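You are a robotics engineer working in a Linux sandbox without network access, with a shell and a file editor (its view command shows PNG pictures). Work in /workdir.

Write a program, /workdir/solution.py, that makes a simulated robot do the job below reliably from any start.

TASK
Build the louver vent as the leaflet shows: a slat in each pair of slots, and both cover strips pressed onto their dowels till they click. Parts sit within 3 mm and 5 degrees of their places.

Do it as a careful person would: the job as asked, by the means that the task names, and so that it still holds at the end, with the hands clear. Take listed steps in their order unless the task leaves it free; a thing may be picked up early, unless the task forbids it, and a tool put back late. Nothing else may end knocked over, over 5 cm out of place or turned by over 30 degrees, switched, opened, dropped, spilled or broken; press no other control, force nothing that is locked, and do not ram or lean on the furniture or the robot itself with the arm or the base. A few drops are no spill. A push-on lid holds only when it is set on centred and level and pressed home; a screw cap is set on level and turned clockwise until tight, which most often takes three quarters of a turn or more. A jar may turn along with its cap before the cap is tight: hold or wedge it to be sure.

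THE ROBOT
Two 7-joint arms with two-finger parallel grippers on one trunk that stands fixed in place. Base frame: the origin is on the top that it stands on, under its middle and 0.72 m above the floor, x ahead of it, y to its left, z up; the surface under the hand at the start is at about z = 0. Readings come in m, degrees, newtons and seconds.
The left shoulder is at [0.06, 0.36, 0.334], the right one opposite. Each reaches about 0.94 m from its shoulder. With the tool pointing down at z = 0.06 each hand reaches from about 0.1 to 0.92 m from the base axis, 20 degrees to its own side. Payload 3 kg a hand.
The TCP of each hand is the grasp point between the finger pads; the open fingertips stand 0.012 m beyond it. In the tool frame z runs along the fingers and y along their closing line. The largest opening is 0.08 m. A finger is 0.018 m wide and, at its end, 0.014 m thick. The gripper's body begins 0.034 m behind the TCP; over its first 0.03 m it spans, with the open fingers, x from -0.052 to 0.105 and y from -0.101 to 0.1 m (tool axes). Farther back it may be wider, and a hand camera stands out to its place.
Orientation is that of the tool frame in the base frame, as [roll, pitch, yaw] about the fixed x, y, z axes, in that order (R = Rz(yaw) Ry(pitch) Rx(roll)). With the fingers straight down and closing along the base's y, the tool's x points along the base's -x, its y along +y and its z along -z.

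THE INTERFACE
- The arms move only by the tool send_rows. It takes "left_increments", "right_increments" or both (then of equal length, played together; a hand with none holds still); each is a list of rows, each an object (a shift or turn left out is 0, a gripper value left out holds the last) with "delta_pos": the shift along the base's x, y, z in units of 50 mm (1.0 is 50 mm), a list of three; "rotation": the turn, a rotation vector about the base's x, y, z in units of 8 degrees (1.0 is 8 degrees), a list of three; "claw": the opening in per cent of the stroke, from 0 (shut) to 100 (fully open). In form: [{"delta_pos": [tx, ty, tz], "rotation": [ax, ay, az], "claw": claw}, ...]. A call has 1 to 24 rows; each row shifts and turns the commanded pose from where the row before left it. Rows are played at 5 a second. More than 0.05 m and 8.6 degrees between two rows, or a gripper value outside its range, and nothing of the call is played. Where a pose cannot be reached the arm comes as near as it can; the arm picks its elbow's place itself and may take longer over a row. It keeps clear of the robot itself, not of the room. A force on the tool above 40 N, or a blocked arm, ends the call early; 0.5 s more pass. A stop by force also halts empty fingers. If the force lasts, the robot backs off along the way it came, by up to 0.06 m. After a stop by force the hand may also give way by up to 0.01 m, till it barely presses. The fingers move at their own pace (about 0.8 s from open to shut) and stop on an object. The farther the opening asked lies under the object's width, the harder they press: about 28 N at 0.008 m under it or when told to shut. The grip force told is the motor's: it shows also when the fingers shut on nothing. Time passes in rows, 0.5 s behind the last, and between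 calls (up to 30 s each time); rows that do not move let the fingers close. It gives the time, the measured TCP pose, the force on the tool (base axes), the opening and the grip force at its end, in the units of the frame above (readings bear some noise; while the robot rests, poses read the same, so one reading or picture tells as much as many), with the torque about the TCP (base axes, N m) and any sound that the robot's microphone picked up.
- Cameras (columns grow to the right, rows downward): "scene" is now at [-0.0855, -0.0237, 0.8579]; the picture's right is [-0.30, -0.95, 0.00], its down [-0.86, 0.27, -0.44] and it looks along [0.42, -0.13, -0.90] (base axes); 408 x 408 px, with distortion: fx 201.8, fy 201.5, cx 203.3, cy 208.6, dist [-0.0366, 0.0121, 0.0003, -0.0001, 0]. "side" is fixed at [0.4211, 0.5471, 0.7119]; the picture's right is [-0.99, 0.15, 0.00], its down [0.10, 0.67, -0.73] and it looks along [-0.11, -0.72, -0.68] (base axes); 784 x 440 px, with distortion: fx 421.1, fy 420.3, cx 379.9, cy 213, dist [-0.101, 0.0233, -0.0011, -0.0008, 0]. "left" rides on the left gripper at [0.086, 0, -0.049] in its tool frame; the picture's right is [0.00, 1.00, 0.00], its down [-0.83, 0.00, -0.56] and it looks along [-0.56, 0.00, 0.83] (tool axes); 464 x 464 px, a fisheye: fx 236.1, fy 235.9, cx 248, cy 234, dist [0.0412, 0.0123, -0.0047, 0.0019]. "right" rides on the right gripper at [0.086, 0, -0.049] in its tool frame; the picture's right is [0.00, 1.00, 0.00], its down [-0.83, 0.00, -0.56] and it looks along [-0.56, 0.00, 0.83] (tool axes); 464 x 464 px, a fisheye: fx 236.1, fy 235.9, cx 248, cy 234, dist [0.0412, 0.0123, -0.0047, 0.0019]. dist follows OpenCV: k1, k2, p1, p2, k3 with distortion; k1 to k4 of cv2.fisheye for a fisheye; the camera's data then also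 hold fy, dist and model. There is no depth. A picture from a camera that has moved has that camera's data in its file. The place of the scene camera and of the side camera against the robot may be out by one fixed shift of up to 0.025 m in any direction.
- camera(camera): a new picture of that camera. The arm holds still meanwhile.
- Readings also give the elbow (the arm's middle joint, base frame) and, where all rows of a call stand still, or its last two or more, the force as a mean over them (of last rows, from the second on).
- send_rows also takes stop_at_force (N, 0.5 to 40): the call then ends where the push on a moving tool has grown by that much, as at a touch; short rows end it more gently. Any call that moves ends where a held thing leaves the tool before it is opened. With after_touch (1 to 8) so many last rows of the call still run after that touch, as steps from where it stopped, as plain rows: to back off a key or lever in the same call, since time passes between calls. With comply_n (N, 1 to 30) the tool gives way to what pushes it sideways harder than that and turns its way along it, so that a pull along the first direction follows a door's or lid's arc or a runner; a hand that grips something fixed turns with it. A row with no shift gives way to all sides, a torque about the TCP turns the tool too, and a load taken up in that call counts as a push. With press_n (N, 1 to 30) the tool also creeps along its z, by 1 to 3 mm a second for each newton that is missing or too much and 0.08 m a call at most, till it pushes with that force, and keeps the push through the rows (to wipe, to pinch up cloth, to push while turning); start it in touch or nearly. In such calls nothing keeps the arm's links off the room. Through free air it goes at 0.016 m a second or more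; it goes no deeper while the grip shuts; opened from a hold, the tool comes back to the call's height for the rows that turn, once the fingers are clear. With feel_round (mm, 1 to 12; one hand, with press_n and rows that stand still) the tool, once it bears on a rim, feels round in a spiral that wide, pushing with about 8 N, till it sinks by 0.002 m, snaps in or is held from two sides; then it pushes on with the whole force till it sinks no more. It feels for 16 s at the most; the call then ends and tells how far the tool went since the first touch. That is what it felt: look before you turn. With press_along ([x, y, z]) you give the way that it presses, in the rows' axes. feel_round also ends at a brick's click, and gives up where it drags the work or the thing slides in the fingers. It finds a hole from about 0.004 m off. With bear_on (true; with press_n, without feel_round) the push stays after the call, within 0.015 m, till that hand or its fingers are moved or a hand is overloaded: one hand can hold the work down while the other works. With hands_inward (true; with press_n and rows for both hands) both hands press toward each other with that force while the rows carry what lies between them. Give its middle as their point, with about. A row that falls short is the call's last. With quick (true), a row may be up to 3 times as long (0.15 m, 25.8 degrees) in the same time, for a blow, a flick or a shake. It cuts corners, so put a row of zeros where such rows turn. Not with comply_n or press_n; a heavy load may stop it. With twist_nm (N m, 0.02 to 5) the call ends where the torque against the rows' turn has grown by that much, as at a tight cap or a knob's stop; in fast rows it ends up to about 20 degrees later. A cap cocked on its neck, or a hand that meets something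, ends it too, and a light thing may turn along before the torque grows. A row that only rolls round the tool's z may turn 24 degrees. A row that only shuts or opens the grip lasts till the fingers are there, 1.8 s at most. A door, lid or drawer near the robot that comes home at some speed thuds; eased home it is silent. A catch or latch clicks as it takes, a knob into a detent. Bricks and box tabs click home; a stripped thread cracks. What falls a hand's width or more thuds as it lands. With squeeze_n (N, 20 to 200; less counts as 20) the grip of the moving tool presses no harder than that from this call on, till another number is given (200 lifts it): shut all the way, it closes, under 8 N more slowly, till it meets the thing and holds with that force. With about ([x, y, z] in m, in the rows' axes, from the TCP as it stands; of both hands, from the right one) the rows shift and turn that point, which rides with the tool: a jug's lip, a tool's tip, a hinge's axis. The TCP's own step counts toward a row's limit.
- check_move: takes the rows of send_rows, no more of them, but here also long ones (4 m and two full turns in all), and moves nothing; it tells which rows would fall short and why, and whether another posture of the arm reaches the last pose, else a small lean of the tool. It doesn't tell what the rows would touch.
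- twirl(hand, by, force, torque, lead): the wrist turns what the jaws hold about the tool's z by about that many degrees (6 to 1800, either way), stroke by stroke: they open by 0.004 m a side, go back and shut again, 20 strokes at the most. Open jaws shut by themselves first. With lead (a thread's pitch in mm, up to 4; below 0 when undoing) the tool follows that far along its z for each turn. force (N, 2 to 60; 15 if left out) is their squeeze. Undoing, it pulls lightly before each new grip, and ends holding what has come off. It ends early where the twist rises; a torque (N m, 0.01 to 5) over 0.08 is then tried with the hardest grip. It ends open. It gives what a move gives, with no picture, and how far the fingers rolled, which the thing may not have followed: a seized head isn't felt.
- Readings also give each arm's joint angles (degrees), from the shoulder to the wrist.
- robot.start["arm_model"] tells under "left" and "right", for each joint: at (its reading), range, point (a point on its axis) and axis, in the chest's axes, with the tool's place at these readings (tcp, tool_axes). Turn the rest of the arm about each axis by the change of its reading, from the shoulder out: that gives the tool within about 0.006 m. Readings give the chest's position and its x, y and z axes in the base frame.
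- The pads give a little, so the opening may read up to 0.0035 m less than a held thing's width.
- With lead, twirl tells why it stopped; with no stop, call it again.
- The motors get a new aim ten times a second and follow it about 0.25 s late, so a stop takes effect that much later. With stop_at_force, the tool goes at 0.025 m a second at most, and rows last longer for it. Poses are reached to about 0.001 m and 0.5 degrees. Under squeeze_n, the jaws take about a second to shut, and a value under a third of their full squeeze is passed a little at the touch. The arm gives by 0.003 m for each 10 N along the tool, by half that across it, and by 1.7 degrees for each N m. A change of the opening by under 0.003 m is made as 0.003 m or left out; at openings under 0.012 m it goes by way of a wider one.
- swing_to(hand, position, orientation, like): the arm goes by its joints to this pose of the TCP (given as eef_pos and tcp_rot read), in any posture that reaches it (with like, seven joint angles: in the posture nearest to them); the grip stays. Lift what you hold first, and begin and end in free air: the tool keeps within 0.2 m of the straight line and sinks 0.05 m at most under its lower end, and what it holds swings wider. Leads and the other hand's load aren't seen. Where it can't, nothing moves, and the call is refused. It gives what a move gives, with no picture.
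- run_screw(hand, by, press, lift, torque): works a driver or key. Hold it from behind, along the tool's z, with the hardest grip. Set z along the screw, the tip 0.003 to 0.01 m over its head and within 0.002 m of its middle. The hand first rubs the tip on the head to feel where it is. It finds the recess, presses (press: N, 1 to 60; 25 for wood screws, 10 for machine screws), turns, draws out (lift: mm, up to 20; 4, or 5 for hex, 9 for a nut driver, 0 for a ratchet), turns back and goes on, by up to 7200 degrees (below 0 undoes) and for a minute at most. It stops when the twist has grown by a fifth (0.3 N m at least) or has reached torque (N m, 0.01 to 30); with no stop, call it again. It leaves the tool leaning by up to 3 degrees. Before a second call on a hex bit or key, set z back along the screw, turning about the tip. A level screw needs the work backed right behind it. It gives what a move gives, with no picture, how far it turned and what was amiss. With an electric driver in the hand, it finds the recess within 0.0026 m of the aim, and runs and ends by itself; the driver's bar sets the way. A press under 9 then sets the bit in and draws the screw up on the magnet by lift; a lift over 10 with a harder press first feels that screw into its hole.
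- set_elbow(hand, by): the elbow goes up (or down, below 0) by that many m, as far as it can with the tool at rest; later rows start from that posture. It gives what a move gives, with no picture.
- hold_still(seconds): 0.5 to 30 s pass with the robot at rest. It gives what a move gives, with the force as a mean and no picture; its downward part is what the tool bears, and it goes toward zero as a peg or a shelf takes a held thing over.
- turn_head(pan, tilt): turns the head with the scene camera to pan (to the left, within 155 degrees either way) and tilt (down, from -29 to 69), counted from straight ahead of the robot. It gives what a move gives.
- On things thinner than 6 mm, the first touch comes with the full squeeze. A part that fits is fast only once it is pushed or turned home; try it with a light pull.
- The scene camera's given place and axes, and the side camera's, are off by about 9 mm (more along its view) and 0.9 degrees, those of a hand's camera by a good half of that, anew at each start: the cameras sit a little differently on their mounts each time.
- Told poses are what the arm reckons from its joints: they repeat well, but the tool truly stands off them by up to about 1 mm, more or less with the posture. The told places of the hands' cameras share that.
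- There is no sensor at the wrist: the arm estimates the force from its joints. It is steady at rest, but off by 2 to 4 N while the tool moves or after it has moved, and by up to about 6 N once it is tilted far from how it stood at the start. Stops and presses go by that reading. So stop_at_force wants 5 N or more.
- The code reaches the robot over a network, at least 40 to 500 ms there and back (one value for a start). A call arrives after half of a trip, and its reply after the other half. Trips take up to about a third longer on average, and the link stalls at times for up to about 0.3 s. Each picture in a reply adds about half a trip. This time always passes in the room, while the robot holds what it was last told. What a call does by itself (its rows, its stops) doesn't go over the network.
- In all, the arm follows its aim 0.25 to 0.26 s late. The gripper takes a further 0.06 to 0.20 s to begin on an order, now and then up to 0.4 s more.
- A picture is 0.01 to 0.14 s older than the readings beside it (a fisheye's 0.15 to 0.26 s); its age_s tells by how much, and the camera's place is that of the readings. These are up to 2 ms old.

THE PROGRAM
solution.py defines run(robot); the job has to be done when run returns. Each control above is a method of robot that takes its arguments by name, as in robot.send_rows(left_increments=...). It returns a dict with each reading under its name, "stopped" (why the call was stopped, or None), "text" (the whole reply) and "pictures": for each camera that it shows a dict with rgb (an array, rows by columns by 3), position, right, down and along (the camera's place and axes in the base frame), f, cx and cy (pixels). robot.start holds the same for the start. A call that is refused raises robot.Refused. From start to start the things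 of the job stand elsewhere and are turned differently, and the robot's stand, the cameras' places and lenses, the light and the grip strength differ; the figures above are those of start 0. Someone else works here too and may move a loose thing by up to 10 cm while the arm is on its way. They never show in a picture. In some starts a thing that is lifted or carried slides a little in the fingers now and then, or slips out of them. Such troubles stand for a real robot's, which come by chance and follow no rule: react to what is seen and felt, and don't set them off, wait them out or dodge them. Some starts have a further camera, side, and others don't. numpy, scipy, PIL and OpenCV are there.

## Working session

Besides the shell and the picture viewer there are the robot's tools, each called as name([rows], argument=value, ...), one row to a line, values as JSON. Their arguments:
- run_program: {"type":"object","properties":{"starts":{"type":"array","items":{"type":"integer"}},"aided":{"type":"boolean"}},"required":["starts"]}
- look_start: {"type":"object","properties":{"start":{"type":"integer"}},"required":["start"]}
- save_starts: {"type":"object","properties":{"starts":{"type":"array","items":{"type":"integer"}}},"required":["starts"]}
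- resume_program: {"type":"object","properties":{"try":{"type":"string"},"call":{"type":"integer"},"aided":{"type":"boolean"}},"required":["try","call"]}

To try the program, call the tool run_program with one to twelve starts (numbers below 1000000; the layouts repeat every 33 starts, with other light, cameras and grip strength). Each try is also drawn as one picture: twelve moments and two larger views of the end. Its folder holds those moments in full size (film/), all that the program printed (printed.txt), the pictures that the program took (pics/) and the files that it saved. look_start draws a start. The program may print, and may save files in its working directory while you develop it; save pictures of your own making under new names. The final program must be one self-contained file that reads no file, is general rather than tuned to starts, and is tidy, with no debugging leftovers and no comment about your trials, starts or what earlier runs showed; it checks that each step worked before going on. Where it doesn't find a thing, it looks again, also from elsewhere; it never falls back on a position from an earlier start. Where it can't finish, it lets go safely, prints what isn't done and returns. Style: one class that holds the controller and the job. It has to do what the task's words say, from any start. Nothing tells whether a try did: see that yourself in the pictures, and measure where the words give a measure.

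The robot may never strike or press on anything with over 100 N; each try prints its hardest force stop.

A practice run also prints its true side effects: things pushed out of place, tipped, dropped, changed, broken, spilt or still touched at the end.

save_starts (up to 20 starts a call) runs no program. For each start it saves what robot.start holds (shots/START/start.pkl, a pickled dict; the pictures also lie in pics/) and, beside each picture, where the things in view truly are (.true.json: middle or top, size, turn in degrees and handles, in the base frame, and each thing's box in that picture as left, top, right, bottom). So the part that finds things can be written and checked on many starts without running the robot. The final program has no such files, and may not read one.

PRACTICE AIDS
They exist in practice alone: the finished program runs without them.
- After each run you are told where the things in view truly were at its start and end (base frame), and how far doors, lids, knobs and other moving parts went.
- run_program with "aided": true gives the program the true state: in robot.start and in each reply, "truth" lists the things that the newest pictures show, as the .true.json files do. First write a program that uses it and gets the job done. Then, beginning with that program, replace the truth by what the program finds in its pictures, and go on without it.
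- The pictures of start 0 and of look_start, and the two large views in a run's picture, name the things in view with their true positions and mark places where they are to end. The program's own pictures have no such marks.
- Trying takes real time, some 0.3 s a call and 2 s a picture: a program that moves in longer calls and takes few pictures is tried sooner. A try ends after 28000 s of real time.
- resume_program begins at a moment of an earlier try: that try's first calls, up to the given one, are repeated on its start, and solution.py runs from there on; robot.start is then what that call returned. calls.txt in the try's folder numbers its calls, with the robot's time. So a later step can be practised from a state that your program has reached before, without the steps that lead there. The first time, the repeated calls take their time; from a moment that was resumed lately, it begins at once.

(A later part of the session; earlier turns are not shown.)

```bash
cd /workdir; sed -n 1,400p src/50_job.py
```

```text
    # ---------------------------------------------------------------- knowing the bench

    def survey(self):
        """Pictures of the whole bench from both raised hands."""
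        for hand in HANDS * 2:
            self.park(hand, SURVEY)
        return [self.look(hand) for hand in HANDS]

    def looks(self, views=None):
        """Pictures of the bench for one search after another: from both raised hands, then from over its middle."""
        yield views or self.survey()
        for hand in HANDS:
            self.travel(hand, shift(0.36, self.arm[hand].shoulder[1] / 4, 0.42) @ DOWN @ turn("y", 20))
            yield [self.look(hand)]

    def find_frame(self, first_views):
        for views in self.looks(first_views):
            for place in self.search(views, (*MIDDLE, 0.025), 0.5, 0.005, range(0, 180, 4),
                                     self.frame_score, 0.45, (0.3, 0.2)):
                return at_height(place, 0)
        raise RuntimeError("the frame was not found")

    def know_frame(self, views=None):
        """Finds the frame and measures it with each hand, unless its place is known."""
        if not self.frames:
            self.frame = self.find_frame(views)
            for hand in HANDS * 3:
                if hand not in self.frames:
                    self.calibrate(hand)
        if not self.frames:
            raise RuntimeError("the frame could not be measured")

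    def calibrate(self, hand):
        """Measures the frame, and how the camera sits on the hand, from several sides."""
        ahead = shift(*self.frame[:3, 3]) @ turn("z", heading(self.away()))
        side, views = np.sign(self.arm[hand].shoulder[1]), []
        for y, z, yaw, roll in ((0, 0.24, 0, 0), (0.05, 0.14, -40, 0), (-0.05, 0.14, 40, 0), (0.07, 0.125, 0, -25)):
            spot = ahead @ shift(0, side * y, z) @ turn("z", side * yaw + self.chance.uniform(-5, 5))
            pose = spot @ turn("x", side * roll) @ DOWN @ turn("y", 10)
            if self.strain(hand, pose) < math.inf and self.travel(hand, pose):
                views.append(self.look(hand))
        top, angles = carry(self.frame, (0, 0, 0.025)), heading(self.frame[:, 0]) + np.arange(-6, 7)
        if found := views and self.search(views[:1], top, 0.05, 0.002, angles, self.frame_score, 0.3, (0.3, 0.2)):
            mount = self.mount[hand]
            fit = best_of(self.align(views, mount, at_height(found[0], 0) @ turn("z", flip)) for flip in (0, 180))
            self.mount[hand] = fit.mount if fit.met > 0.72 else mount
            if fit.met > 0.72:
                self.frame = self.frames[hand] = fit.pose

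    def align(self, views, mount, place):
        """Fits the frame from a rough place, and the camera's mount along with it."""
        hand, edges = views[0].hand, self.frame_edges()
        self.mount[hand] = mount
        sight = carry(place, (0, 0, FRAME_TOP)) - self.camera(views[0])[:3, 3]
        starts = [shift(*(0.004 * self.away() - depth * sight / sight[2])) @ place
                  for depth in np.arange(-0.02, 0.031, 0.005)]
        fit = best_of(self.fit(views[:1], edges, PALE, start, (0.004, 0.004, 0.004, 0.7, 0.7, 1)) for start in starts)
        self.mount[hand] = inv(views[0].tool) @ raised(self.camera(views[0]), -fit.pose[2, 3])
        for play in (0.003, 0.001):
            doubt = play, play, 0.0001, 0.02, 0.02, 100 * play
            fit = self.fit(views, edges, PALE, level(fit.pose, 0), doubt, (play, 170 * play))
            fit.mount = self.mount[hand] = self.mount[hand] @ fit.mount
        return fit

    def find_leaflet(self, first_views):
        """The middle of the leaflet's foot, with x away from the robot; if unseen, all behind the frame is avoided."""
        behind = shift(*self.frame[:3, 3]) @ turn("z", heading(self.away())) @ shift(FRAME_OUT[1] + 0.04)
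        angles, size = heading(self.away()) - np.arange(78, 103, 1.5), (LEAFLET[1], LEAFLET[0])
        for views in self.looks(first_views):
            for place in self.search(views, behind[:3, 3], 0.2, 0.004, angles, self.leaflet_score, 0.9, size):
                return place @ turn("z", 90)
        return behind

    def outline_bench(self, views):
        """Finds the leaflet and the bench's outline."""
        self.leaflet = self.find_leaflet(views)
        size, cell = 201, 0.01
        red = (self.overhead(views, (*MIDDLE, 0), size, cell)[..., 0] > 0.6).astype(np.uint8)
        red = cv2.morphologyEx(red, cv2.MORPH_OPEN, np.ones((3, 3)))
        patches = cv2.findContours(red, cv2.RETR_EXTERNAL, cv2.CHAIN_APPROX_NONE)[0]
        points = np.concatenate([patch for patch in patches if cv2.contourArea(patch) > 100])
        self.bench = ((cv2.convexHull(points) - (size - 1) / 2) * cell + MIDDLE).astype(np.float32)

    def inland(self, pose):
        """How far a place lies within the bench's outline."""
        return cv2.pointPolygonTest(self.bench, tuple(pose[:2, 3]), True)

    def on_bench(self, pose):
        """Whether a place is on the bench, and neither on the frame nor on or behind the leaflet."""
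        on_frame = (np.abs(carry(inv(self.frame), pose[:3, 3])[:2]) < (0.2, 0.13)).all()
        return not on_frame and self.in_sight(pose) and self.inland(pose) > 0.02

    def in_sight(self, pose):
        """Whether a place is neither at the leaflet's foot nor covered by it, as the robot sees it."""
        x, y, _ = carry(inv(self.leaflet), pose[:3, 3])
        return x < -0.022 or abs(y) > LEAFLET[1] / 2 + 0.02 + 0.6 * x

    def list_slats(self, views):
        """Finds the stands, and the slats in each of them with the help of a closer picture."""
        self.slats, angles = [], range(0, 180, 3)
        stands = self.search(views, (*MIDDLE, 0.035), 0.7, 0.008, angles[::5], self.stand_score, 0.15, (0.14, 0.14))
        for stand in list(filter(self.on_bench, stands))[:2]:
            centre = at_height(stand, SLAT_TOP)[:3, 3]
            close = self.look_round(centre, [(*self.chance.uniform(-0.015, 0.015, 2), 0.22)])
            least, size = 0.8 if close else 0.5, (0.13, 0.025)
            for place in self.search(views + close, centre, 0.15, 0.0015, angles, self.slat_score, least, size):
                if self.on_bench(place) and all(apart(place, known)[0] > 0.025 for known in self.slats):
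                    self.slats.append(place @ DOWN)
        self.grooves += [slat for slat in self.slats if all(apart(slat, groove)[0] > 0.02 for groove in self.grooves)]

    def list_strips(self, views):
        centre, angles = (*MIDDLE, STRIP[2]), range(0, 180, 2)
        found = self.search(views, centre, 0.7, 0.004, angles, self.strip_score, 0.7, (0.3, 0.024))
        self.strips = [place @ DOWN for place in found if self.on_bench(place)][:2 - len(self.covers)]

    def search_again(self, parts, lister):
        """Lists parts anew if none is known, looking from one place after another; tells whether any is known then."""
        for views in () if parts() else self.looks():
            lister(views)
            if parts():
                break
        return bool(parts())

    def sheets(self, inset=0.0):
        """The leaflet's two sides, as boxes (pose, size); an inset allows for the hand's rounded corners."""
        feet = (inset, 20), (LEAFLET[0] - inset, -20)
        return [(self.leaflet @ shift(x) @ turn("y", lean), (0, *LEAFLET[1:])) for x, lean in feet]

    def solids(self):
        """All that is known to stand on the bench, as boxes (pose, size)."""
        top, (x_out, y_out), (x_in, y_in) = raised(self.frame, FRAME_TOP) @ DOWN, FRAME_OUT, FRAME_IN
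        boxes = [(top @ shift(x, y, -DOWEL[2]), DOWEL) for x in (-DOWEL_X, DOWEL_X) for y in (-DOWEL_Y, DOWEL_Y)]
        for s in (-1, 1):
            boxes += [(top @ shift(0, s * (y_in + y_out) / 2), (2 * x_out, y_out - y_in, FRAME_TOP)),
                      (top @ shift(s * (x_in + x_out) / 2), (x_out - x_in, 2 * y_in, FRAME_TOP)),
                      (top @ shift(0, s * (y_out + 0.012), 0.016), (2 * x_out + 0.048, 0.024, 0.02)),
                      (top @ shift(s * (x_out + 0.012), 0, 0.016), (0.024, 2 * y_out, 0.02))]
        for groove in self.grooves:
            boxes += [(at_height(groove, z), (0.1, width, z)) for width, z in ((0.04, 0.012), (0.018, 0.024))]
        boxes += [(slat, SLAT) for slat in self.slats + self.slats_in()]
        return self.sheets(0.01) + boxes + [(strip, STRIP) for strip in self.strips + self.covers]

    @staticmethod
    def obstacles(part, boxes):
        """Points of the bench and of the boxes that are near a part, without that part itself."""
        bench = shift(*part[:2, 3]), (0.3, 0.3, 0)
        points = np.concatenate([block(pose, size) for pose, size in [bench, *boxes] if pose is not part])
        return points[np.linalg.norm(points - part[:3, 3], axis=1) < 0.26]

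    @staticmethod
    def clearance(tool, size, points):
        """The least gap between the points and the hand, as that comes in along its z and shuts on a part."""
        x, y, z = carry(inv(tool), points).T
        boxes = [(-0.034, 0.034, -1, 0.101, -0.034), (-0.052, 0.105, -1, 0.03, -0.034)]
        boxes += [(-0.009, 0.009, 0.58 * size[1], OPENING[size] / 2 + thickness, reach)
                  for thickness, reach in ((0.0145, FINGERTIP - 0.005), (0.022, -0.006), (0.029, -0.016))]
        return min(np.max([left - x, x - right, inner - np.abs(y), np.abs(y) - outer, z - reach], axis=0).min()
                   for left, right, inner, outer, reach in boxes)

    # ---------------------------------------------------------------- taking a part

    def choose(self, parts, size, places):
        """The easiest way to bring one of the parts to its place: which hand, and where on the part it grips."""
        options, best = [], SimpleNamespace(cost=math.inf)
        for part in parts:
            boxes, room = (self.sheets(), 0.013) if parts is self.slats else (self.solids(), 0.003)
            points = self.obstacles(part, boxes)
            for (rank, grip), flip in itertools.product(GRIPS[size], (0, 180)):
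                grasp = part @ turn("z", flip) @ inv(grip)
                gap = self.clearance(grasp, size, points)
                for hand in self.frames if gap > -0.001 else ():
                    effort = rank + 400 * max(room - gap, 0) + 0.2 * (hand in self.parked)
                    for distance, rotation in (apart(pose, grasp) for tried, pose in self.barred if tried == hand):
                        effort += 2 * (distance < 0.006 and rotation < 5) + 0.4 * (distance < 0.08)
                    for extra, place in places(grip, part):
                        cost = effort + extra + np.dot(apart(grasp @ grip, place), (2, 1 / 150))
                        options.append(SimpleNamespace(cost=cost, hand=hand, part=part, size=size,
                                                       grip=grip, grasp=grasp, place=place, groove=None))
        for option in sorted(options, key=lambda item: item.cost):
            for pose in (option.grasp, option.place @ inv(option.grip)):
                if option.cost < best.cost:
                    option.cost += self.strain(option.hand, pose, at_height(pose, max(pose[2, 3], SWING)))
            if option.cost < best.cost:
                best = option
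        return best if best.cost < math.inf else None

    def holds(self, hand, size):
        return abs(self.opening(hand) - size[1] + 0.001) < 0.003

    def fetch(self, plan, locate=None):
        """Goes over the planned part, measures it if told how to, and takes it; tells whether it is held."""
        hand, part = plan.hand, plan.grasp @ plan.grip
        self.barred.append((hand, plan.grasp))
        self.grip(hand, OPENING[plan.size])
        if not self.travel(hand, shift(*-HOVER[plan.size] * part[:3, 2]) @ plan.grasp):
            return False
        if locate and (part := locate(self.look(hand), part)) is None:
            return False
        plan.grasp = part @ inv(plan.grip)
        if not self.take(plan):
            return False
        self.barred, self.tried = [], []
        return True

    def take(self, plan):
        """Comes down on a part, shuts the fingers and lifts it; lets go again if it is not held."""
        hand, size, grasp, back = plan.hand, plan.size, plan.grasp, -plan.part[:3, 2]
        hover, near = shift(*HOVER[size] * back) @ grasp, shift(*0.021 * back) @ grasp
        if self.move(hand, hover) and self.move(hand, near, step=0.005, stop_at_force=10):
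            self.settle(hand, near, 0.001)
            self.move(hand, shift(*-0.021 * back) @ self.aim[hand], step=0.005, stop_at_force=10)
        if apart(self.tool(hand), grasp)[0] < 0.0055:
            self.grip(hand, 0)
            out = 0.035 * (self.frame[:3, 0] + self.frame[:3, 2]) if self.dips(size, plan.part) else (0, 0, 0.02)
            if self.holds(hand, size) and self.move(hand, shift(*out) @ self.aim[hand], step=0.005, stop_at_force=10):
                return True
            self.grip(hand, OPENING[size])
        self.move(hand, shift(*0.03 * back) @ self.aim[hand], step=0.015)
        return False

    def dips(self, size, pose):
        """Whether a part reaches down into a slot, so that it can only be drawn out along that."""
        x, y, z = np.abs(carry(inv(self.frame), block(pose, size))).T
        return ((x < FRAME_IN[0]) & (np.abs(y - FRAME_IN[1] - 0.006) < 0.004) & (z < FRAME_TOP - 0.003)).any()

    def measure_held(self, view, size, grip):
        """How a part sits in the fingers; it may have slid, and swung down if it is held off its middle."""
        def measure(pose):
            swing = 0.7 + 50 * abs(grip[0, 3])
            for doubt in ((0.002, 0.0005, 0.003, 0.3, swing, 0.4), (0.001, 0.0003, 0.002, 0.2, 0.7, 0.2)):
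                edges = self.strip_edges() if size == STRIP else self.near_outline(view, pose, size)
                fit = self.fit([view], edges, LIGHT if size == STRIP else BROWN, pose, doubt)
                pose = fit.pose
            return fit

        fit = measure(view.tool @ grip)
        if fit.met < (0.5 if size == SLAT else 0.7):
            pitches = (0,) if size == SLAT else np.array([0, 6, 12, 20]) * -np.sign(grip[0, 3])
            slides = itertools.product(pitches, (0, -0.007, 0.007), (0, 0.005, -0.005))
            fit = best_of(measure(view.tool @ turn("y", pitch) @ grip @ shift(x, 0, z)) for pitch, x, z in slides)
        return fit

    def measure_frame(self, view):
        """The frame's pose in a close view; if it is not there, what was known of its place is dropped."""
        known = self.frames.get(view.hand, self.frame)
        for cover in self.covers:
            self.hide_part(view, cover, STRIP)
        fit = self.fit([view], self.frame_edges(), PALE, known, (0.0015, 0.0015, 0.001, 0.25, 0.25, 0.3))
        if fit.met < 0.15:
            self.frames = {}
            return None
        return fit.pose if fit.met > 0.4 else known

    def hide_part(self, view, pose, size):
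        cuts = np.linspace(-size[0] / 2, size[0] / 2, 13)
        for ends in zip(cuts, cuts[1:]):
            self.hide(view, carry(pose, list(itertools.product(ends, (-size[1] / 2, size[1] / 2), (0, size[2])))))

    def present(self, plan, stage):
        """Shows the held part at stage(grip) until a picture confirms how it is held; gives that picture."""
        for _ in range(4):
            view = self.holds(plan.hand, plan.size) and self.look(plan.hand)
            if not self.holds(plan.hand, plan.size):
                break
            fit, before = self.measure_held(view, plan.size, plan.grip), plan.grip
            if fit.met > 0.35:
                plan.grip = inv(view.tool) @ fit.pose
                distance, rotation = apart(plan.grip, before)
                if distance < 0.006 and rotation < 3:
                    self.hide_part(view, fit.pose, plan.size)
                    return view
            aside = shift(0, *self.chance.uniform(-0.003, 0, 2))
            self.move(plan.hand, stage(plan.grip) @ aside @ inv(plan.grip), step=0.01)
        return None

    def shelves(self, size, grip):
        """Where a held part can be put down on the frame: a strip along its middle, a slat on the near rail."""
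        place = shift(*-0.0875 * (size != STRIP) * self.away()) @ raised(self.frame, FRAME_TOP + size[2])
        roll = math.degrees(math.atan2(-grip[1, 2], grip[1, 1]))
        return [place @ turn("z", flip) @ DOWN @ turn("x", roll) for flip in (0, 180)]

    def lay_down(self, plan):
        """Puts a part that is still held down to be taken anew, and notes where to look for it."""
        hand, tool = plan.hand, inv(plan.grip)
        if self.opening(hand) > 0.003:
            places = self.shelves(plan.size, plan.grip) if plan.groove is None else [plan.groove]
            costs = [self.strain(hand, place @ tool) + apart(place @ tool, self.aim[hand])[1] / 150 for place in places]
            if self.bring(plan, raised(places[np.argmin(costs)], 0.035)):
                self.settle(hand, self.aim[hand])
        if self.opening(hand) > 0.003:
            self.move(hand, at_height(self.aim[hand], FINGERTIP), step=0.004, stop_at_force=7)
            self.grip(hand, OPENING[plan.size])
        self.lost = self.tool(hand) @ plan.grip

    # ---------------------------------------------------------------- a part that has got away

    def look_round(self, centre, spots=((0, 0, 0.22), (0, 0.11, 0.16), (-0.09, 0, 0.16), (0, -0.11, 0.16))):
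        """Pictures of a place from spots over it; by default from above and from three sides."""
        ahead, views = shift(*centre[:2]) @ turn("z", heading(self.away())), []
        beyond = max((centre - self.frame[:3, 3]) @ self.away(), 0)
        poses = [ahead @ shift(0.06 - beyond + x, y, z) @ DOWN @ turn("y", 20) for x, y, z in spots]
        hand = min(self.frames, key=lambda h: sum(min(self.strain(h, pose), 3) for pose in poses) + (h in self.parked))
        self.withdraw(hand)
        self.grip(hand, 0.08)
        for pose in poses:
            if self.strain(hand, pose) < math.inf and self.travel(hand, pose):
                views.append(self.look(hand))
        return views

    @staticmethod
    def as_flat(slat):
        """The pose of a slat by one of its faces instead of by its upper edge."""
        return slat @ shift(0, SLAT[1] / 2, SLAT[2] / 2) @ turn("x", 90)

    @staticmethod
    def as_upright(flat):
        """The pose of a leaning or standing slat by its upper edge instead of by one of its faces."""
        return flat @ shift(z=FLAT[2] / 2) @ turn("x", math.copysign(90, flat[2, 1])) @ shift(z=-SLAT[2] / 2)

    @staticmethod
    def coincide(size, a, b, reach):
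        """Whether two poses of a lying part are parallel and within a reach along its length, width and height."""
        offset = inv(a @ shift(z=size[2] / 2)) @ b @ shift(z=size[2] / 2)
        return (np.abs(offset[:3, 3]) < reach).all() and abs(offset[0, 0]) > 0.99

    def berths(self):
        """The empty slots and grooves that a slat may fall into."""
        grooves = [groove for groove in self.grooves if all(apart(groove, slat)[0] > 0.02 for slat in self.slats)]
        return [self.home(self.frame, slot) for slot in self.empty] + grooves

    def berth_of(self, flat):
        """The index of the berth that a slat at this pose stands in, or None."""
        for index, berth in enumerate(map(self.as_flat, self.berths())):
            reach = (0.006, 0.009, 0.004) if index < len(self.empty) else (0.02, 0.009, 0.009)
            if self.coincide(FLAT, berth, flat, reach) and abs(berth[:3, 2] @ flat[:3, 2]) > 0.95:
                return index
        return None

    def accounted_for(self, size, pose):
        """Whether a part at this pose is one that waits where it is known to or is in its place already."""
        if size == STRIP:
            return any(self.coincide(STRIP, strip, pose, (0.06, 0.012, 0.008)) for strip in self.covers + self.strips)
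        slats = map(self.as_flat, self.slats + self.slats_in())
        return any(self.coincide(FLAT, slat, pose, (0.04, 0.013, 0.011)) for slat in slats)

    def plausibility(self, size, pose):
        """0 for a part that would pass through other things at this pose, less than 1 if nothing known bears it."""
        core = block(pose @ shift(z=size[2] / 2), (size[0], size[1] - size[2], 0))
        gaps = np.min([(np.abs(carry(inv(box @ shift(z=extent[2] / 2)), core)) - np.divide(extent, 2)).max(axis=1)
                       for box, extent in self.solids()], axis=0)
        if np.mean(gaps < -0.001) > 0.095:
            return 0
        return 1 if min(gaps.min(), core[:, 2].min()) < size[2] / 2 + 0.006 else 0.7

    @staticmethod
    def levelled(size, pose):
        """A pose that is nearly flat on the bench or on the frame, made exactly so."""
        middle = pose @ shift(z=size[2] / 2)
        for floor in (0, FRAME_TOP):
            if abs(middle[2, 3] - floor - size[2] / 2) < 0.003 and pose[2, 2] < -0.97 and abs(pose[2, 0]) < 0.05:
                return level(middle, floor + size[2]) @ OVER
        return pose

    def attempts(self, size, pose):
        return sum(self.coincide(size, tried, pose, (0.01, 0.01, 0.01)) for tried in self.tried)

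    def merit(self, size, likeness, pose):
        """How far a pose is believed to be that of the missing part."""
        if size == FLAT and self.berth_of(pose) is not None:
            return likeness * 1.25
        if self.accounted_for(size, pose) or not self.in_sight(pose):
            return 0
        return likeness * self.plausibility(size, pose) - 0.05 * self.attempts(size, pose)

    def guesses(self, views, size, expected):
        """Rough poses that a stray part may have: lying at some height, or for a slat standing or in a berth."""
        (x, y, _), angles, poses = expected[:3, 3], range(0, 180, 3), [expected]
        score = functools.partial(self.lying_score, size)
        for view, z in itertools.product(views[::2], (0.008, 0.028, 0.048)):
            found = self.search([view], (x, y, z), 0.17, 0.002, angles, score, 0.1, (0.85 * size[0], 0.008))
            poses += [place @ DOWN for place in found[:5]]
        if size == FLAT:
            for z in (SLAT[2], SLAT_TOP, FRAME_TOP + SLAT[2]):
                found = self.search(views[:1], (x, y, z), 0.12, 0.0015, angles, self.slat_score, 0.42, (0.13, 0.012))
                standing = [self.as_flat(place @ DOWN) for place in found]
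                poses += [pose for pose in standing if not self.accounted_for(FLAT, pose)][:2]
            poses += [self.as_flat(berth) for berth in self.berths() if apart(berth, expected)[0] < 0.22]
        return poses

    def strips_by_holes(self, views):
        """Strips that lie along the frame, where their edges hardly show against the rails."""
        top, angles = carry(self.frame, (0, 0, FRAME_TOP + STRIP[2])), heading(self.frame[:, 0]) + np.arange(-9, 9, 0.6)
        found = self.search(views, top, 0.12, 0.0013, angles, self.holes_score, 1.3, (0.3, 0.03))
        return [place @ DOWN for place in found]

    def find_stray(self, size, expected):
        """The pose of a slat or strip that lies astray near an expected one, or None."""
        views = self.look_round(expected[:3, 3])
        if len(views) > 1:
```

```bash
cd /workdir; sed -n 400,800p src/50_job.py; cat src/90_dev.py
```

```text
        if len(views) > 1:
            fits = [self.climb(views, size, guess) for guess in self.guesses(views, size, expected)]
            fits += [(0.5, strip) for strip in self.strips_by_holes(views)] if size == STRIP else []
            merit, pose = max(((self.merit(size, *fit), fit[1]) for fit in fits), key=lambda item: item[0])
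            if merit > 0.25:
                return self.levelled(size, pose)
        self.searched.append(expected)
        return None

    def suspect_place(self, size):
        """The likeliest place on the whole bench for a missing part, among those not searched yet."""
        score = functools.partial(self.lying_score, size)
        for place in self.search(self.survey(), (*MIDDLE, 0.02), 0.7, 0.005, range(0, 180, 5), score, 0.05, (0.1, 0.1)):
            fresh = all(np.linalg.norm((place - other)[:2, 3]) > 0.06 for other in self.searched)
            if fresh and self.in_sight(place) and self.inland(place) > 0:
                return place @ DOWN
        raise RuntimeError("a part is missing")

    def drag(self, size, pose):
        """Draws a hemmed-in part into the open under the shut fingertips; gives its new pose."""
        spot, room = level(pose, pose[2, 3]) @ DOWN, (size[0] / 2 + 0.003, size[1] / 2 + 0.02)
        points = self.obstacles(spot, self.solids())
        points = points[points[:, 2] > 0.003]
        robot = np.array([(0, 0), *(arm.shoulder[:2] for arm in self.arm.values())])

        def crowding(way):
            local = [np.abs(carry(inv(shift(*share * way) @ spot), points)[:, :2]) for share in (0.3, 0.6, 1)]
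            nearness = np.sum(np.linalg.norm(robot - (spot[:3, 3] + way)[:2], axis=1) ** -2)
            return nearness + sum((near < room).all(axis=1).sum() for near in local)

        way = min((carry(turn("z", angle), 0.045 * spot[:3, 1]) for angle in range(0, 360, 30)), key=crowding)
        plan = self.choose([spot], SPOT, lambda *_: [(0, shift(*way) @ spot @ turn("z", flip)) for flip in (0, 180)])
        if plan is None:
            return pose
        self.barred.append((plan.hand, plan.grasp))
        self.grip(plan.hand, 0)
        if self.travel(plan.hand, raised(plan.grasp, 0.02)):
            self.move(plan.hand, raised(plan.grasp, -0.01), step=0.003, stop_at_force=6)
            self.bear(plan.hand, self.rows(spot, [shift(*way) @ spot], 0.004, 1), 6)
            self.lift_off(plan.hand)
        return shift(*way) @ pose

    def fetch_or_drag(self, size, part, plan, locate=None):
        """Picks a lying part up, or drags it if there is no plan or two have failed; tells whether it is held."""
        feasible = plan and self.attempts(size, part) % 3 < 2
        self.tried.append(part)
        if feasible and self.fetch(plan, locate):
            return True
        self.lost = part if feasible else self.drag(size, part)
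        return False

    def by_faces(self, flat):
        """A plan to take a steep slat by its faces, which may right it somewhat, or None."""
        slat = self.as_upright(flat)
        tilt = math.degrees(math.atan2(slat[2, 1], -slat[2, 2]))
        for most in () if abs(tilt) > 52 else (5,) if self.dips(FLAT, flat) else (0, 15, 28, 45):
            righted = slat @ shift(z=0.008) @ turn("x", np.clip(tilt, -most, most)) @ shift(z=-0.008)
            if plan := self.choose([righted], SLAT, self.slat_places):
                return plan
        return None

    @staticmethod
    def can_offer(grip):
        """Whether a flat slat is held squarely and near the camera's end, which leaves room for the other hand."""
        return grip[0, 3] < -0.04 and grip[1, 1] > 0.99 and grip[0, 0] > 0.99

    def flat_places(self, grip, _):
        """A flat slat can be laid on the frame for a better grip, which is spared if the other hand can take it."""
        return [(2.5 * (not self.can_offer(grip)), shelf) for shelf in self.shelves(FLAT, grip)]

    def hand_over(self, plan):
        """Passes a slat, held by its edges, to the other hand, which takes it by its faces; gives the new plan."""
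        giver, taker, side = plan.hand, self.other(plan.hand), np.sign(self.arm[plan.hand].shoulder[1])
        x, y, _ = self.frame[:3, 3] - 0.03 * self.away()
        meeting = shift(x, np.clip(y, -0.07, 0.07), 0.17) @ turn("z", -15 * side) @ turn("x", -45 * side) @ DOWN
        if not self.can_offer(plan.grip) or not self.bring(plan, meeting) or not self.present(plan, lambda _: meeting):
            return None
        slat, grip = self.as_upright(self.tool(giver) @ plan.grip), GRIPS[SLAT][3][1]
        down, grasp = slat[:3, 2], slat @ inv(grip)
        self.grip(taker, OPENING[SLAT])
        if self.swing(taker, shift(*-0.11 * down) @ grasp):
            if self.move(taker, shift(*-0.03 * down) @ grasp) and self.move(taker, grasp, step=0.005, stop_at_force=8):
                self.grip(taker, 0)
            if self.holds(taker, SLAT):
                self.grip(giver, 0.056)
                self.move(giver, self.aim[giver] @ shift(z=-0.03), self.aim[giver] @ shift(z=-0.11))
                places = self.slat_places(grip)
                _, place = min(places, key=lambda item: item[0] + self.strain(taker, item[1] @ inv(grip)))
                self.travel(taker, at_height(place @ inv(grip), 0.15))
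                return SimpleNamespace(hand=taker, size=SLAT, grip=grip, place=place, groove=None)
            self.grip(taker, OPENING[SLAT])
            self.move(taker, shift(*-0.11 * down) @ grasp)
        self.travel(giver, at_height(plan.place @ inv(plan.grip), 0.15))
        return None

    def recover_slat(self):
        """Picks up the slat that got away, or brings it nearer to that; gives the plan for it, or None."""
        flat, self.lost = self.find_stray(FLAT, self.lost), None
        berth = None if flat is None else self.berth_of(flat)
        if berth is not None and berth < len(self.empty):
            self.empty.pop(berth)
        elif flat is None or berth is not None:
            self.slats = []
        else:
            plan = self.by_faces(flat) or self.choose([flat], FLAT, self.flat_places)
            hemmed_in = plan is None and any(apart(flat, slat)[0] < 0.09 for slat in self.slats)
            if hemmed_in and all(apart(flat, other)[0] > 0.02 for other in self.put_off):
                self.put_off.append(flat)
            elif self.fetch_or_drag(FLAT, flat, plan):
                if passed := plan if plan.size == SLAT else self.hand_over(plan):
                    return passed
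                self.lay_down(plan)
        return None

    # ---------------------------------------------------------------- the slats

    @staticmethod
    def home(frame, slot):
        """The pose of a slat that is all the way in its slots."""
        middle = frame @ shift(HOME_X - slot * SLOT_PITCH, 0, HOME_Z)
        return middle @ turn("y", 45) @ turn("z", 90) @ DOWN @ shift(z=-SLAT[2] / 2)

    def slats_in(self):
        return [self.home(self.frame, slot) for slot in range(SLOTS) if slot not in self.empty]

    def mouth(self, frame, tilt, side):
        """A slat that leans by tilt, with its lower edge just inside the mouths of the next pair of slots."""
        edge = frame @ shift(FIRST_MOUTH - self.empty[0] * SLOT_PITCH - 0.0039, 0, FRAME_TOP - 0.0047)
        return edge @ turn("y", tilt) @ turn("z", 90 * side) @ DOWN @ shift(z=-SLAT[2])

    def lean(self, grip, side, taken=None):
        """The most that a slat can lean at its slots before the hand's body nears the frame or a standing slat."""
        tops = [carry(slat, np.linspace((-0.08, 0, 0), (0.08, 0, 0), 9)) for slat in self.slats if slat is not taken]
        for tilt in range(32, 14, -1):
            tool = self.mouth(self.frame, tilt, side) @ inv(grip)
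            x, y, z = carry(inv(tool), np.reshape(tops, (-1, 3))).T
            struck = ((np.abs(x - 0.025) < 0.085) & (np.abs(y) < 0.106) & (z < -0.028)).any()
            if carry(tool, BODY_POINTS)[:, 2].min() > FRAME_TOP + 0.003 and not struck:
                break
        return tilt

    def slat_places(self, grip, slat=None):
        tilts = {side: self.lean(grip, side, slat) for side in (-1, 1)}
        return [(max(30 - tilt, 0) / 8, self.mouth(self.frame, tilt, side)) for side, tilt in tilts.items()]

    def locate_slat(self, view, expected):
        """The standing slat at an expected place, measured, or None."""
        angles, doubt = heading(expected[:, 0]) + np.arange(-9, 10, 1.5), (0.002, 0.001, 0.0002, 0.05, 0.05, 1)
        for place in self.search([view], expected[:3, 3], 0.02, 0.001, angles, self.slat_score, 0.6, (0.13, 0.025)):
            poses = [place @ OVER @ shift(x) for x in (0, -0.007, 0.007)]
            fit = best_of(self.fit([view], self.outline(view, pose, SLAT), WOOD, pose, doubt) for pose in poses)
            if fit.met > 0.35:
                return level(fit.pose, SLAT_TOP) @ OVER
        return None

    def fetch_slat(self):
        """Takes a slat from a stand and gives its plan. Failing, it lists them anew or looks round, by turns."""
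        known = self.search_again(lambda: self.slats, self.list_slats)
        plan = known and self.choose(self.slats, SLAT, self.slat_places)
        if not plan:
            self.lost = self.put_off.pop() if self.put_off else self.suspect_place(FLAT)
            return None
        self.slats = [slat for slat in self.slats if slat is not plan.part]
        if self.fetch(plan, self.locate_slat):
            plan.groove = plan.grasp @ plan.grip
            error = shift(*between(plan.part, plan.groove)[0])
            for poses in (self.slats, self.grooves):
                poses[:] = [error @ pose if apart(pose, plan.part)[0] < 0.18 else pose for pose in poses]
            return plan
        self.tried.append(self.as_flat(plan.part))
        if len(self.tried) % 2:
            self.slats = []
        else:
            self.lost = self.tried[-1]
        return None

    def slat_stage(self, hand, side, grip):
        """Where a slat is looked at: above its slots, with its near end in front of the plain top of the rail."""
        eye = carry(inv(grip), self.mount[hand][:3, 3])
        behind = max(eye[0] + (SLAT[0] / 2 - eye[0]) * (SLAT[2] + 0.02 - eye[2]) / (z - eye[2]) for z in (0, SLAT[2]))
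        mouth = self.mouth(self.frame, self.lean(grip, side), side)
        return shift(*-0.012 * self.frame[:3, 0]) @ mouth @ shift(np.clip(behind, 0.075, 0.096) - behind, 0, -0.027)

    def insert_slat(self, plan):
        """Sets the held slat's edge into the mouths, easing an end that catches; tells whether it was let go there."""
        hand, side = plan.hand, np.sign(plan.place[:3, 0] @ -self.frame[:3, 1])
        stage = functools.partial(self.slat_stage, hand, side)
        goal = stage(plan.grip)
        origin, end = (carry(inv(self.frame), pose[:3, 3])[0] for pose in (self.aim[hand], goal))
        entry = shift(*(math.copysign(0.21, origin) - end) * self.frame[:3, 0]) @ goal
        path = [entry, goal] if abs(origin) > 0.21 and self.strain(hand, entry @ inv(plan.grip)) < math.inf else [goal]
        planned, view = plan.grip, self.bring(plan, *path) and self.present(plan, stage)
        if not view or abs((inv(planned) @ plan.grip)[2, 3]) > 0.005 or (frame := self.measure_frame(view)) is None:
            return False
        mouth = self.mouth(frame, self.lean(plan.grip, side), side)
        self.settle(hand, mouth @ shift(z=-0.012) @ inv(plan.grip))
        inward, above, free = mouth[:3, 2], self.aim[hand], self.force(hand)
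        lowered = self.holds(hand, SLAT) and self.move(hand, shift(*0.014 * inward) @ above, step=0.004)
        if lowered and np.linalg.norm(push := self.force(hand) - free) > 7:
            aside = 0.002 * np.sign(push @ mouth[:3, 0]) * mouth[:3, 0]
            self.move(hand, *(shift(*share * aside) @ self.aim[hand] for share in (0.5, 1, 1, 1, 0.25, 0.25)))
        entered = lowered and np.linalg.norm(self.force(hand) - free) < 9
        if entered:
            self.grip(hand, 0.012)
            self.send(hand, [{}])
        self.move(hand, shift(*-0.01 * inward) @ above, step=0.01)
        return entered

    def slat_height(self, view, slot):
        """How far up its slots a slat stands, or None if they hold none."""
        if (frame := self.measure_frame(view)) is None:
            return None
        home, lifts = self.home(frame, slot), np.arange(-0.001, 0.009, 0.00025)
        face = self.project(view, carry(home, np.linspace((-0.055, 0.003, 0.016), (0.055, 0.003, 0.016), 20)))[None]
        if np.mean(self.sample(view.red, face) > 0.5) > 0.2:
            return None
        poses = np.array([home @ shift(z=-lift) for lift in lifts])
        edges = np.array(self.edge((-0.06, -0.003, CHAMFER), (0.06, -0.003, CHAMFER), 30, (0, 1, 0)))
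        halves = self.contrast(view, poses, edges, 1.2).reshape(len(lifts), 2, -1).mean(axis=2)
        return lifts[halves.argmax(axis=0)].max() if halves.max(axis=0).min() > 0.25 else None

    def slat_is_home(self, hand):
        """Looks down on the newest slat, and pushes it along its slots if it has stopped short."""
        slot, tilted = self.empty[0], self.aim[hand]
        over = shift(*-0.04 * self.frame[:3, 0]) @ at_height(tilted, SWING)
        for _ in range(3):
            self.move(hand, raised(self.aim[hand], 0.02), over)
            height = self.slat_height(self.look(hand), slot)
            if height is None or height < 0.0015:
                break
            top = self.home(self.frames.get(hand, self.frame), slot)
            upright = [tilted[:3, 0] * (1, 1, 0), tilted[:3, 1] * (1, 1, 0), (0, 0, -1)]
            push = rigid(upright, (*top[:2, 3], FRAME_TOP + FINGERTIP))
            approach = raised(push, 0.04), shift(*-0.014 * top[:3, 2]) @ push
            self.grip(hand, 0)
            if self.strain(hand, push) < math.inf and self.move(hand, *approach):
                self.move(hand, push, step=0.003, stop_at_force=10)
        if height is None:
            self.lost = self.as_flat(self.home(self.frame, slot))
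        return height is not None

    def build_slats(self):
        for _ in range(SLOTS + 30):
            self.know_frame()
            plan = self.fetch_slat() if self.lost is None else self.recover_slat()
            if plan and not self.insert_slat(plan):
                self.lay_down(plan)
            elif plan and self.slat_is_home(plan.hand):
                self.empty.pop(0)
            if not self.empty:
                return
        raise RuntimeError("a slat would not go in")

    # ---------------------------------------------------------------- the cover strips

    @staticmethod
    def seat(frame, rail, flip):
        return frame @ shift(0, rail * DOWEL_Y, FRAME_TOP + STRIP[2]) @ turn("z", flip) @ DOWN

    def locate_strip(self, view, expected):
        """The strip on the bench at an expected place, measured, or None."""
        angles, doubt = heading(expected[:, 0]) + np.arange(-6, 7), (0.004, 0.002, 0.0005, 0.1, 0.1, 1)
        for place in self.search([view], expected[:3, 3], 0.025, 0.002, angles, self.strip_score, 0.3, (0.3, 0.024)):
            fit = self.fit([view], self.strip_edges(), LIGHT, place @ OVER, doubt)
            if fit.met > 0.45:
                return level(fit.pose, STRIP[2]) @ OVER
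        return None

    def strip_places(self, rail, *_):
        return [(0, self.seat(self.frame, rail, flip)) for flip in (0, 180)]

    def fetch_strip(self, rail):
        """Takes a strip from the bench and gives its plan. Failing, it lists them anew or looks round, by turns."""
        if not self.search_again(lambda: self.strips, self.list_strips):
            self.lost = self.suspect_place(STRIP)
            return None
        plan = self.choose(self.strips, STRIP, functools.partial(self.strip_places, rail))
        strip = plan.part if plan else self.strips[0]
        self.strips = [other for other in self.strips if other is not strip]
        if self.fetch_or_drag(STRIP, strip, plan, self.locate_strip):
            return plan
        if len(self.tried) % 2:
            self.strips, self.lost = [], None
        return None

    def recover_strip(self, rail):
        """Picks up the strip that got away, or brings it nearer to that; gives the plan for it, or None."""
        strip, self.lost = self.find_stray(STRIP, self.lost), None
        if strip is None:
            self.strips = []
            return None
        plan = self.choose([strip], STRIP, functools.partial(self.strip_places, rail))
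        return plan if self.fetch_or_drag(STRIP, strip, plan) else None

    def set_strip(self, plan, rail):
        """Lowers the held strip over both dowels, feeling for them if need be; gives its seat if it is left there."""
        hand, flip = plan.hand, 180 * (plan.place[:3, 0] @ self.frame[:3, 0] > 0)
        stage, self.heard = shift(*-0.052 * rail * self.frame[:3, 1]) @ raised(plan.place, 0.022), ""
        for _ in range(3):
            view = self.bring(plan, stage) and self.present(plan, lambda _: stage)
            if not view or (frame := self.measure_frame(view)) is None:
                break
            seat = self.seat(frame, rail, flip)
            tool = seat @ inv(plan.grip)
            self.move(hand, raised(self.aim[hand], 0.018), raised(tool, 0.04), raised(tool, 0.022), step=0.015)
            if not self.holds(hand, STRIP):
                break
            self.settle(hand, raised(tool, 0.015), 0.0003)
            if self.holds(hand, STRIP):
                self.move(hand, raised(self.aim[hand], -0.0155), step=0.003, stop_at_force=10)
            for _ in range(2):
                if self.holds(hand, STRIP) and self.tool(hand)[2, 3] > tool[2, 3] + 0.003:
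                    self.bear(hand, [{}] * 5, 8, feel_round=3)
            move, rotation = between(tool, self.tool(hand))
            down = np.linalg.norm(move[:2]) < 0.0027 and move[2] < 0.003 and abs(rotation[2]) < 1
            if down or not self.holds(hand, STRIP):
                self.grip(hand, OPENING[STRIP])
                self.lift_off(hand)
                return seat
            self.lift_off(hand)
        return None

    def press_strip(self, hand, seat):
        """Presses a strip down with shut fingertips until it clicks; one that rides on top of a dowel is not forced."""
        self.grip(hand, 0)
        for along in (0, 0.1, -0.1, 0):
            touch = seat @ shift(along, 0, -FINGERTIP)
            self.move(hand, raised(touch, 0.016), step=0.02)
            self.move(hand, raised(touch, -0.008), step=0.003, stop_at_force=8)
            self.bear(hand, [{}] * 9, 16, comply_n=4)
            seated = abs(self.tool(hand)[2, 3] - touch[2, 3]) < 0.004
            for force in (24, 30, 5) if seated else ():
                self.bear(hand, [{}] * 9, force, comply_n=4)
            self.lift_off(hand)
            if seated and ("snap" in self.heard or "click" in self.heard):
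                return True
            if not seated:
                break
        self.lost = seat
        return False

    def build_strips(self):
        far = round(self.away() @ self.frame[:3, 1])
        for rail in (far, -far):
            for _ in range(12):
                self.know_frame()
                plan = self.fetch_strip(rail) if self.lost is None else self.recover_strip(rail)
                seat = plan and self.set_strip(plan, rail)
                if plan and seat is None:
                    self.lay_down(plan)
                elif plan and self.press_strip(plan.hand, seat):
                    self.covers.append(seat)
                    break
            else:
                raise RuntimeError("a cover strip would not go on")

    # ---------------------------------------------------------------- the job

    def run(self):
        try:
            views = self.survey()
            self.know_frame(views)
            self.outline_bench(views)
            self.list_slats(views)
            self.list_strips(views)
            self.build_slats()
            self.build_strips()
        except RuntimeError as reason:
            print(f"Not finished, {reason}.")
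            print(f"{len(self.empty)} slats and {2 - len(self.covers)} cover strips are not in place.")
        for hand in HANDS:
            self.park(hand)


def run(robot):
    LouverJob(robot).run()


# ======================= DEV ONLY =======================
def run(robot):
    import pickle, traceback, sys, random
    log, events, trail, flags = [], [], [], []
    rnd = random.Random(str(robot.start['left_eef_pos']) + str(robot.start['chest position']) + str(CFG.get('seed')))
    class Dev(LouverJob):
        fuse = None; drops = 0; offset = 0
        def look(self, hand):
            self.send(hand, [{}])
            r = self.robot.camera(camera=hand)
            tag = sys._getframe(1).f_code.co_name
            tag = sys._getframe(2).f_code.co_name if tag == '<listcomp>' else tag
            log.append(dict(tag=tag, hand=hand, pic=r['pictures'][hand], tool=self.tool(hand), truth=r.get('truth'), opening=self.opening(hand),
                            state={k: v for k, v in self.state.items() if k not in ('pictures', 'truth', 'arm_model')}, mount=self.mount[hand].copy(),
                            frame=self.frames.get(hand), fits=[],
                            world={k: list(getattr(self, k)) for k in ('empty', 'slats', 'strips', 'grooves', 'covers')}, lost=self.lost))
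            events.append(f"{self.state['clock']:.1f} look#{len(log)-1} {tag} {hand}")
            return self.develop(hand, r['pictures'][hand], self.tool(hand), self.opening(hand))
        def fit(self, views, edges, channel, pose, doubt, mount_doubt=(0, 0)):
            f = super().fit(views, edges, channel, pose, doubt, mount_doubt)
            log[-1]['fits'].append((edges.astype(np.float32), pose, f.pose, f.met))
            d = inv(pose) @ f.pose
            if len(log[-1]['fits']) < 4: events.append(f"      fit n={len(edges)} met={f.met:.2f} {np.round(d[:3,3]*1e3,1)} {np.round(Rotation.from_matrix(d[:3,:3]).as_rotvec(degrees=True),1)}")
            return f
        def note(self, r):
            super().note(r)
            fr = sys._getframe(1); names = []
            while fr and len(names) < 4:
                if fr.f_code.co_name not in ('send', 'note', 'wrapped') and fr.f_code.co_name not in names: names.append(fr.f_code.co_name)
                fr = fr.f_back
            extra = [l[:200] for l in r['text'].split('\n') if l.startswith(('heard', 'stopped')) or 'felt' in l or 'first touch' in l or 'short' in l or 'out of reach' in l]
            h = self.last
            events.append(f"{r['clock']:.1f} {'<'.join(names[:3])} {h[0]} {np.round(np.array(r[h+'_eef_pos'])*1e3,1).tolist()} {r[h+'_tcp_rot']} F={r[h+'_contact_force']} o={r[h+'_opening']} q={np.round(r[h+'_joint angles']).astype(int).tolist()} {extra or ''}")
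            if 'left the tool' in str(r['stopped']): flag('SLIP')
            if 'passed its limit' in str(r['stopped']): flag('HIT ' + '<'.join(names[:3]))
            if r.get('truth'): trail.append((r['clock'], r['truth']))
        def send(self, hand, rows, **o):
            self.last = hand
            if self.state['clock'] > CFG.get('limit', 1500): CFG['limit'] = 1e9; raise RuntimeError('time')
            if self.fuse is not None and any('delta_pos' in r for r in rows):
                if len(rows) > self.fuse:
                    rows = [dict(r) for r in rows[:self.fuse + 3]]; rows[self.fuse]['claw'] = (self.opening(hand) + 0.02) / 0.0008
                    self.fuse = None; self.drops += 1
                    super().send(hand, rows, **o); events.append('!! forced drop')
                    super().send(hand, [{}, {}, {'claw': 0}]); self.state['stopped'] = 'forced'
                    return
                self.fuse -= len(rows)
            super().send(hand, rows, **o)
        def swing(self, hand, pose):
            self.last = hand; refusal.clear(); ok = super().swing(hand, pose)
            if not ok: flag(f"swing failed {hand} {np.round(pose[:3,3],3)}"); events.append(f'!! {refusal}')
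            return ok
        def insert_slat(self, plan):
            fresh = plan.groove is not None
            if fresh and rnd.random() < CFG.get('slat', 0): self.fuse = rnd.randrange(0, CFG.get('span', 22))
            self.offset = rnd.choice((-0.004, 0.004)) if rnd.random() < CFG.get('miss', 0) else 0
            try: return super().insert_slat(plan)
            finally: self.fuse = None
        def measure_frame(self, view):
            f = super().measure_frame(view); off, self.offset = self.offset, 0
            if f is None: flag('frame lost'); return None
            if np.ndim(off) == 0: off = shift(y=off)
            if np.abs(off - np.eye(4)).max() > 0: events.append(f'!! forced miss {off[:2, 3] * 1e3} {heading(off[:, 0]):.2f}')
            return f @ off
        def set_strip(self, plan, rail):
            if rnd.random() < CFG.get('strip', 0): self.fuse = rnd.randrange(0, 20)
            if CFG.get('smiss'): a = rnd.uniform(0, 6.28); self.offset = shift(0.002 * math.cos(a), 0.002 * math.sin(a)) @ turn('z', rnd.uniform(-.5, .5))
            try: return super().set_strip(plan, rail)
            finally: self.fuse = None
        def climb(self, views, size, pose):
            r = super().climb(views, size, pose); log[-1].setdefault('climbs', []).append((pose, *r)); return r
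        def find_stray(self, size, centre):
            p = super().find_stray(size, centre); log[-1]['stray'] = (size, centre, p)
            flag(f"stray#{len(log)-1}" + (' none' if p is None else ''), p is None); return p
        def drag(self, size, pose): flag('drag'); return super().drag(size, pose)
    def flag(text, show=True):
        events.append('!! ' + text)
        if show: flags.append(f"{job.state['clock']:.0f}s {text}")
    def watch(name, bad):
        f = getattr(Dev, name)
        def wrapped(self, *a, **k):
            r = f(self, *a, **k)
            if bad(r): flag(name + ' x')
            return r
        setattr(Dev, name, wrapped)
    for name in ('take', 'insert_slat', 'slat_is_home', 'press_strip', 'travel', 'sweep'): watch(name, lambda r: not r)
    for name in ('locate_slat', 'locate_strip', 'hand_over'): watch(name, lambda r: r is None)
    class Spy:
        def __getattr__(self, name):
            f = getattr(robot, name)
            if name not in ('swing_to', 'send_rows'): return f
            def call(**k):
                try: return f(**k)
                except robot.Refused as e:
                    refusal.append(str(e)[:300])
                    if name == 'send_rows': flag('REFUSED ' + str(e)[:100])
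                    raise
            return call
    refusal = []
    if 'parent' in CFG:
        import base64
        snap = pickle.loads(base64.b64decode(SNAP)); start = robot.start
        Dev.read_arm = lambda self, h: SimpleNamespace(**snap['arm'][h]); Dev.read_mount = lambda self, h: snap['mount'][h]
        job = Dev(Spy()); job.__dict__.update({k: v for k, v in snap.items() if k not in ('arm', 'state')})
        CFG['limit'] += start['clock']; job.last = 'left'
        for name in ('survey', 'outline_bench', 'list_slats', 'list_strips'):
            setattr(job, name, lambda *a, name=name: delattr(job, name))
        if not job.empty: job.build_slats = lambda: None
    else: job = Dev(Spy())
    if CFG.get('skip'):
        job.empty = []; job.build_slats = lambda: None
    try: job.run()
    except Exception: traceback.print_exc(file=sys.stdout)
    if log: log[0]['start'] = robot.start; log[0]['trail'] = trail; log[0]['parent'] = CFG.get('parent')
    pickle.dump(log, open('log.pkl', 'wb')); open('events.txt', 'w').write('\n'.join(events) + '\n')
    print('empty', job.empty, 'covers', len(job.covers), 'forced', job.drops, '; '.join(flags[:8]))
```

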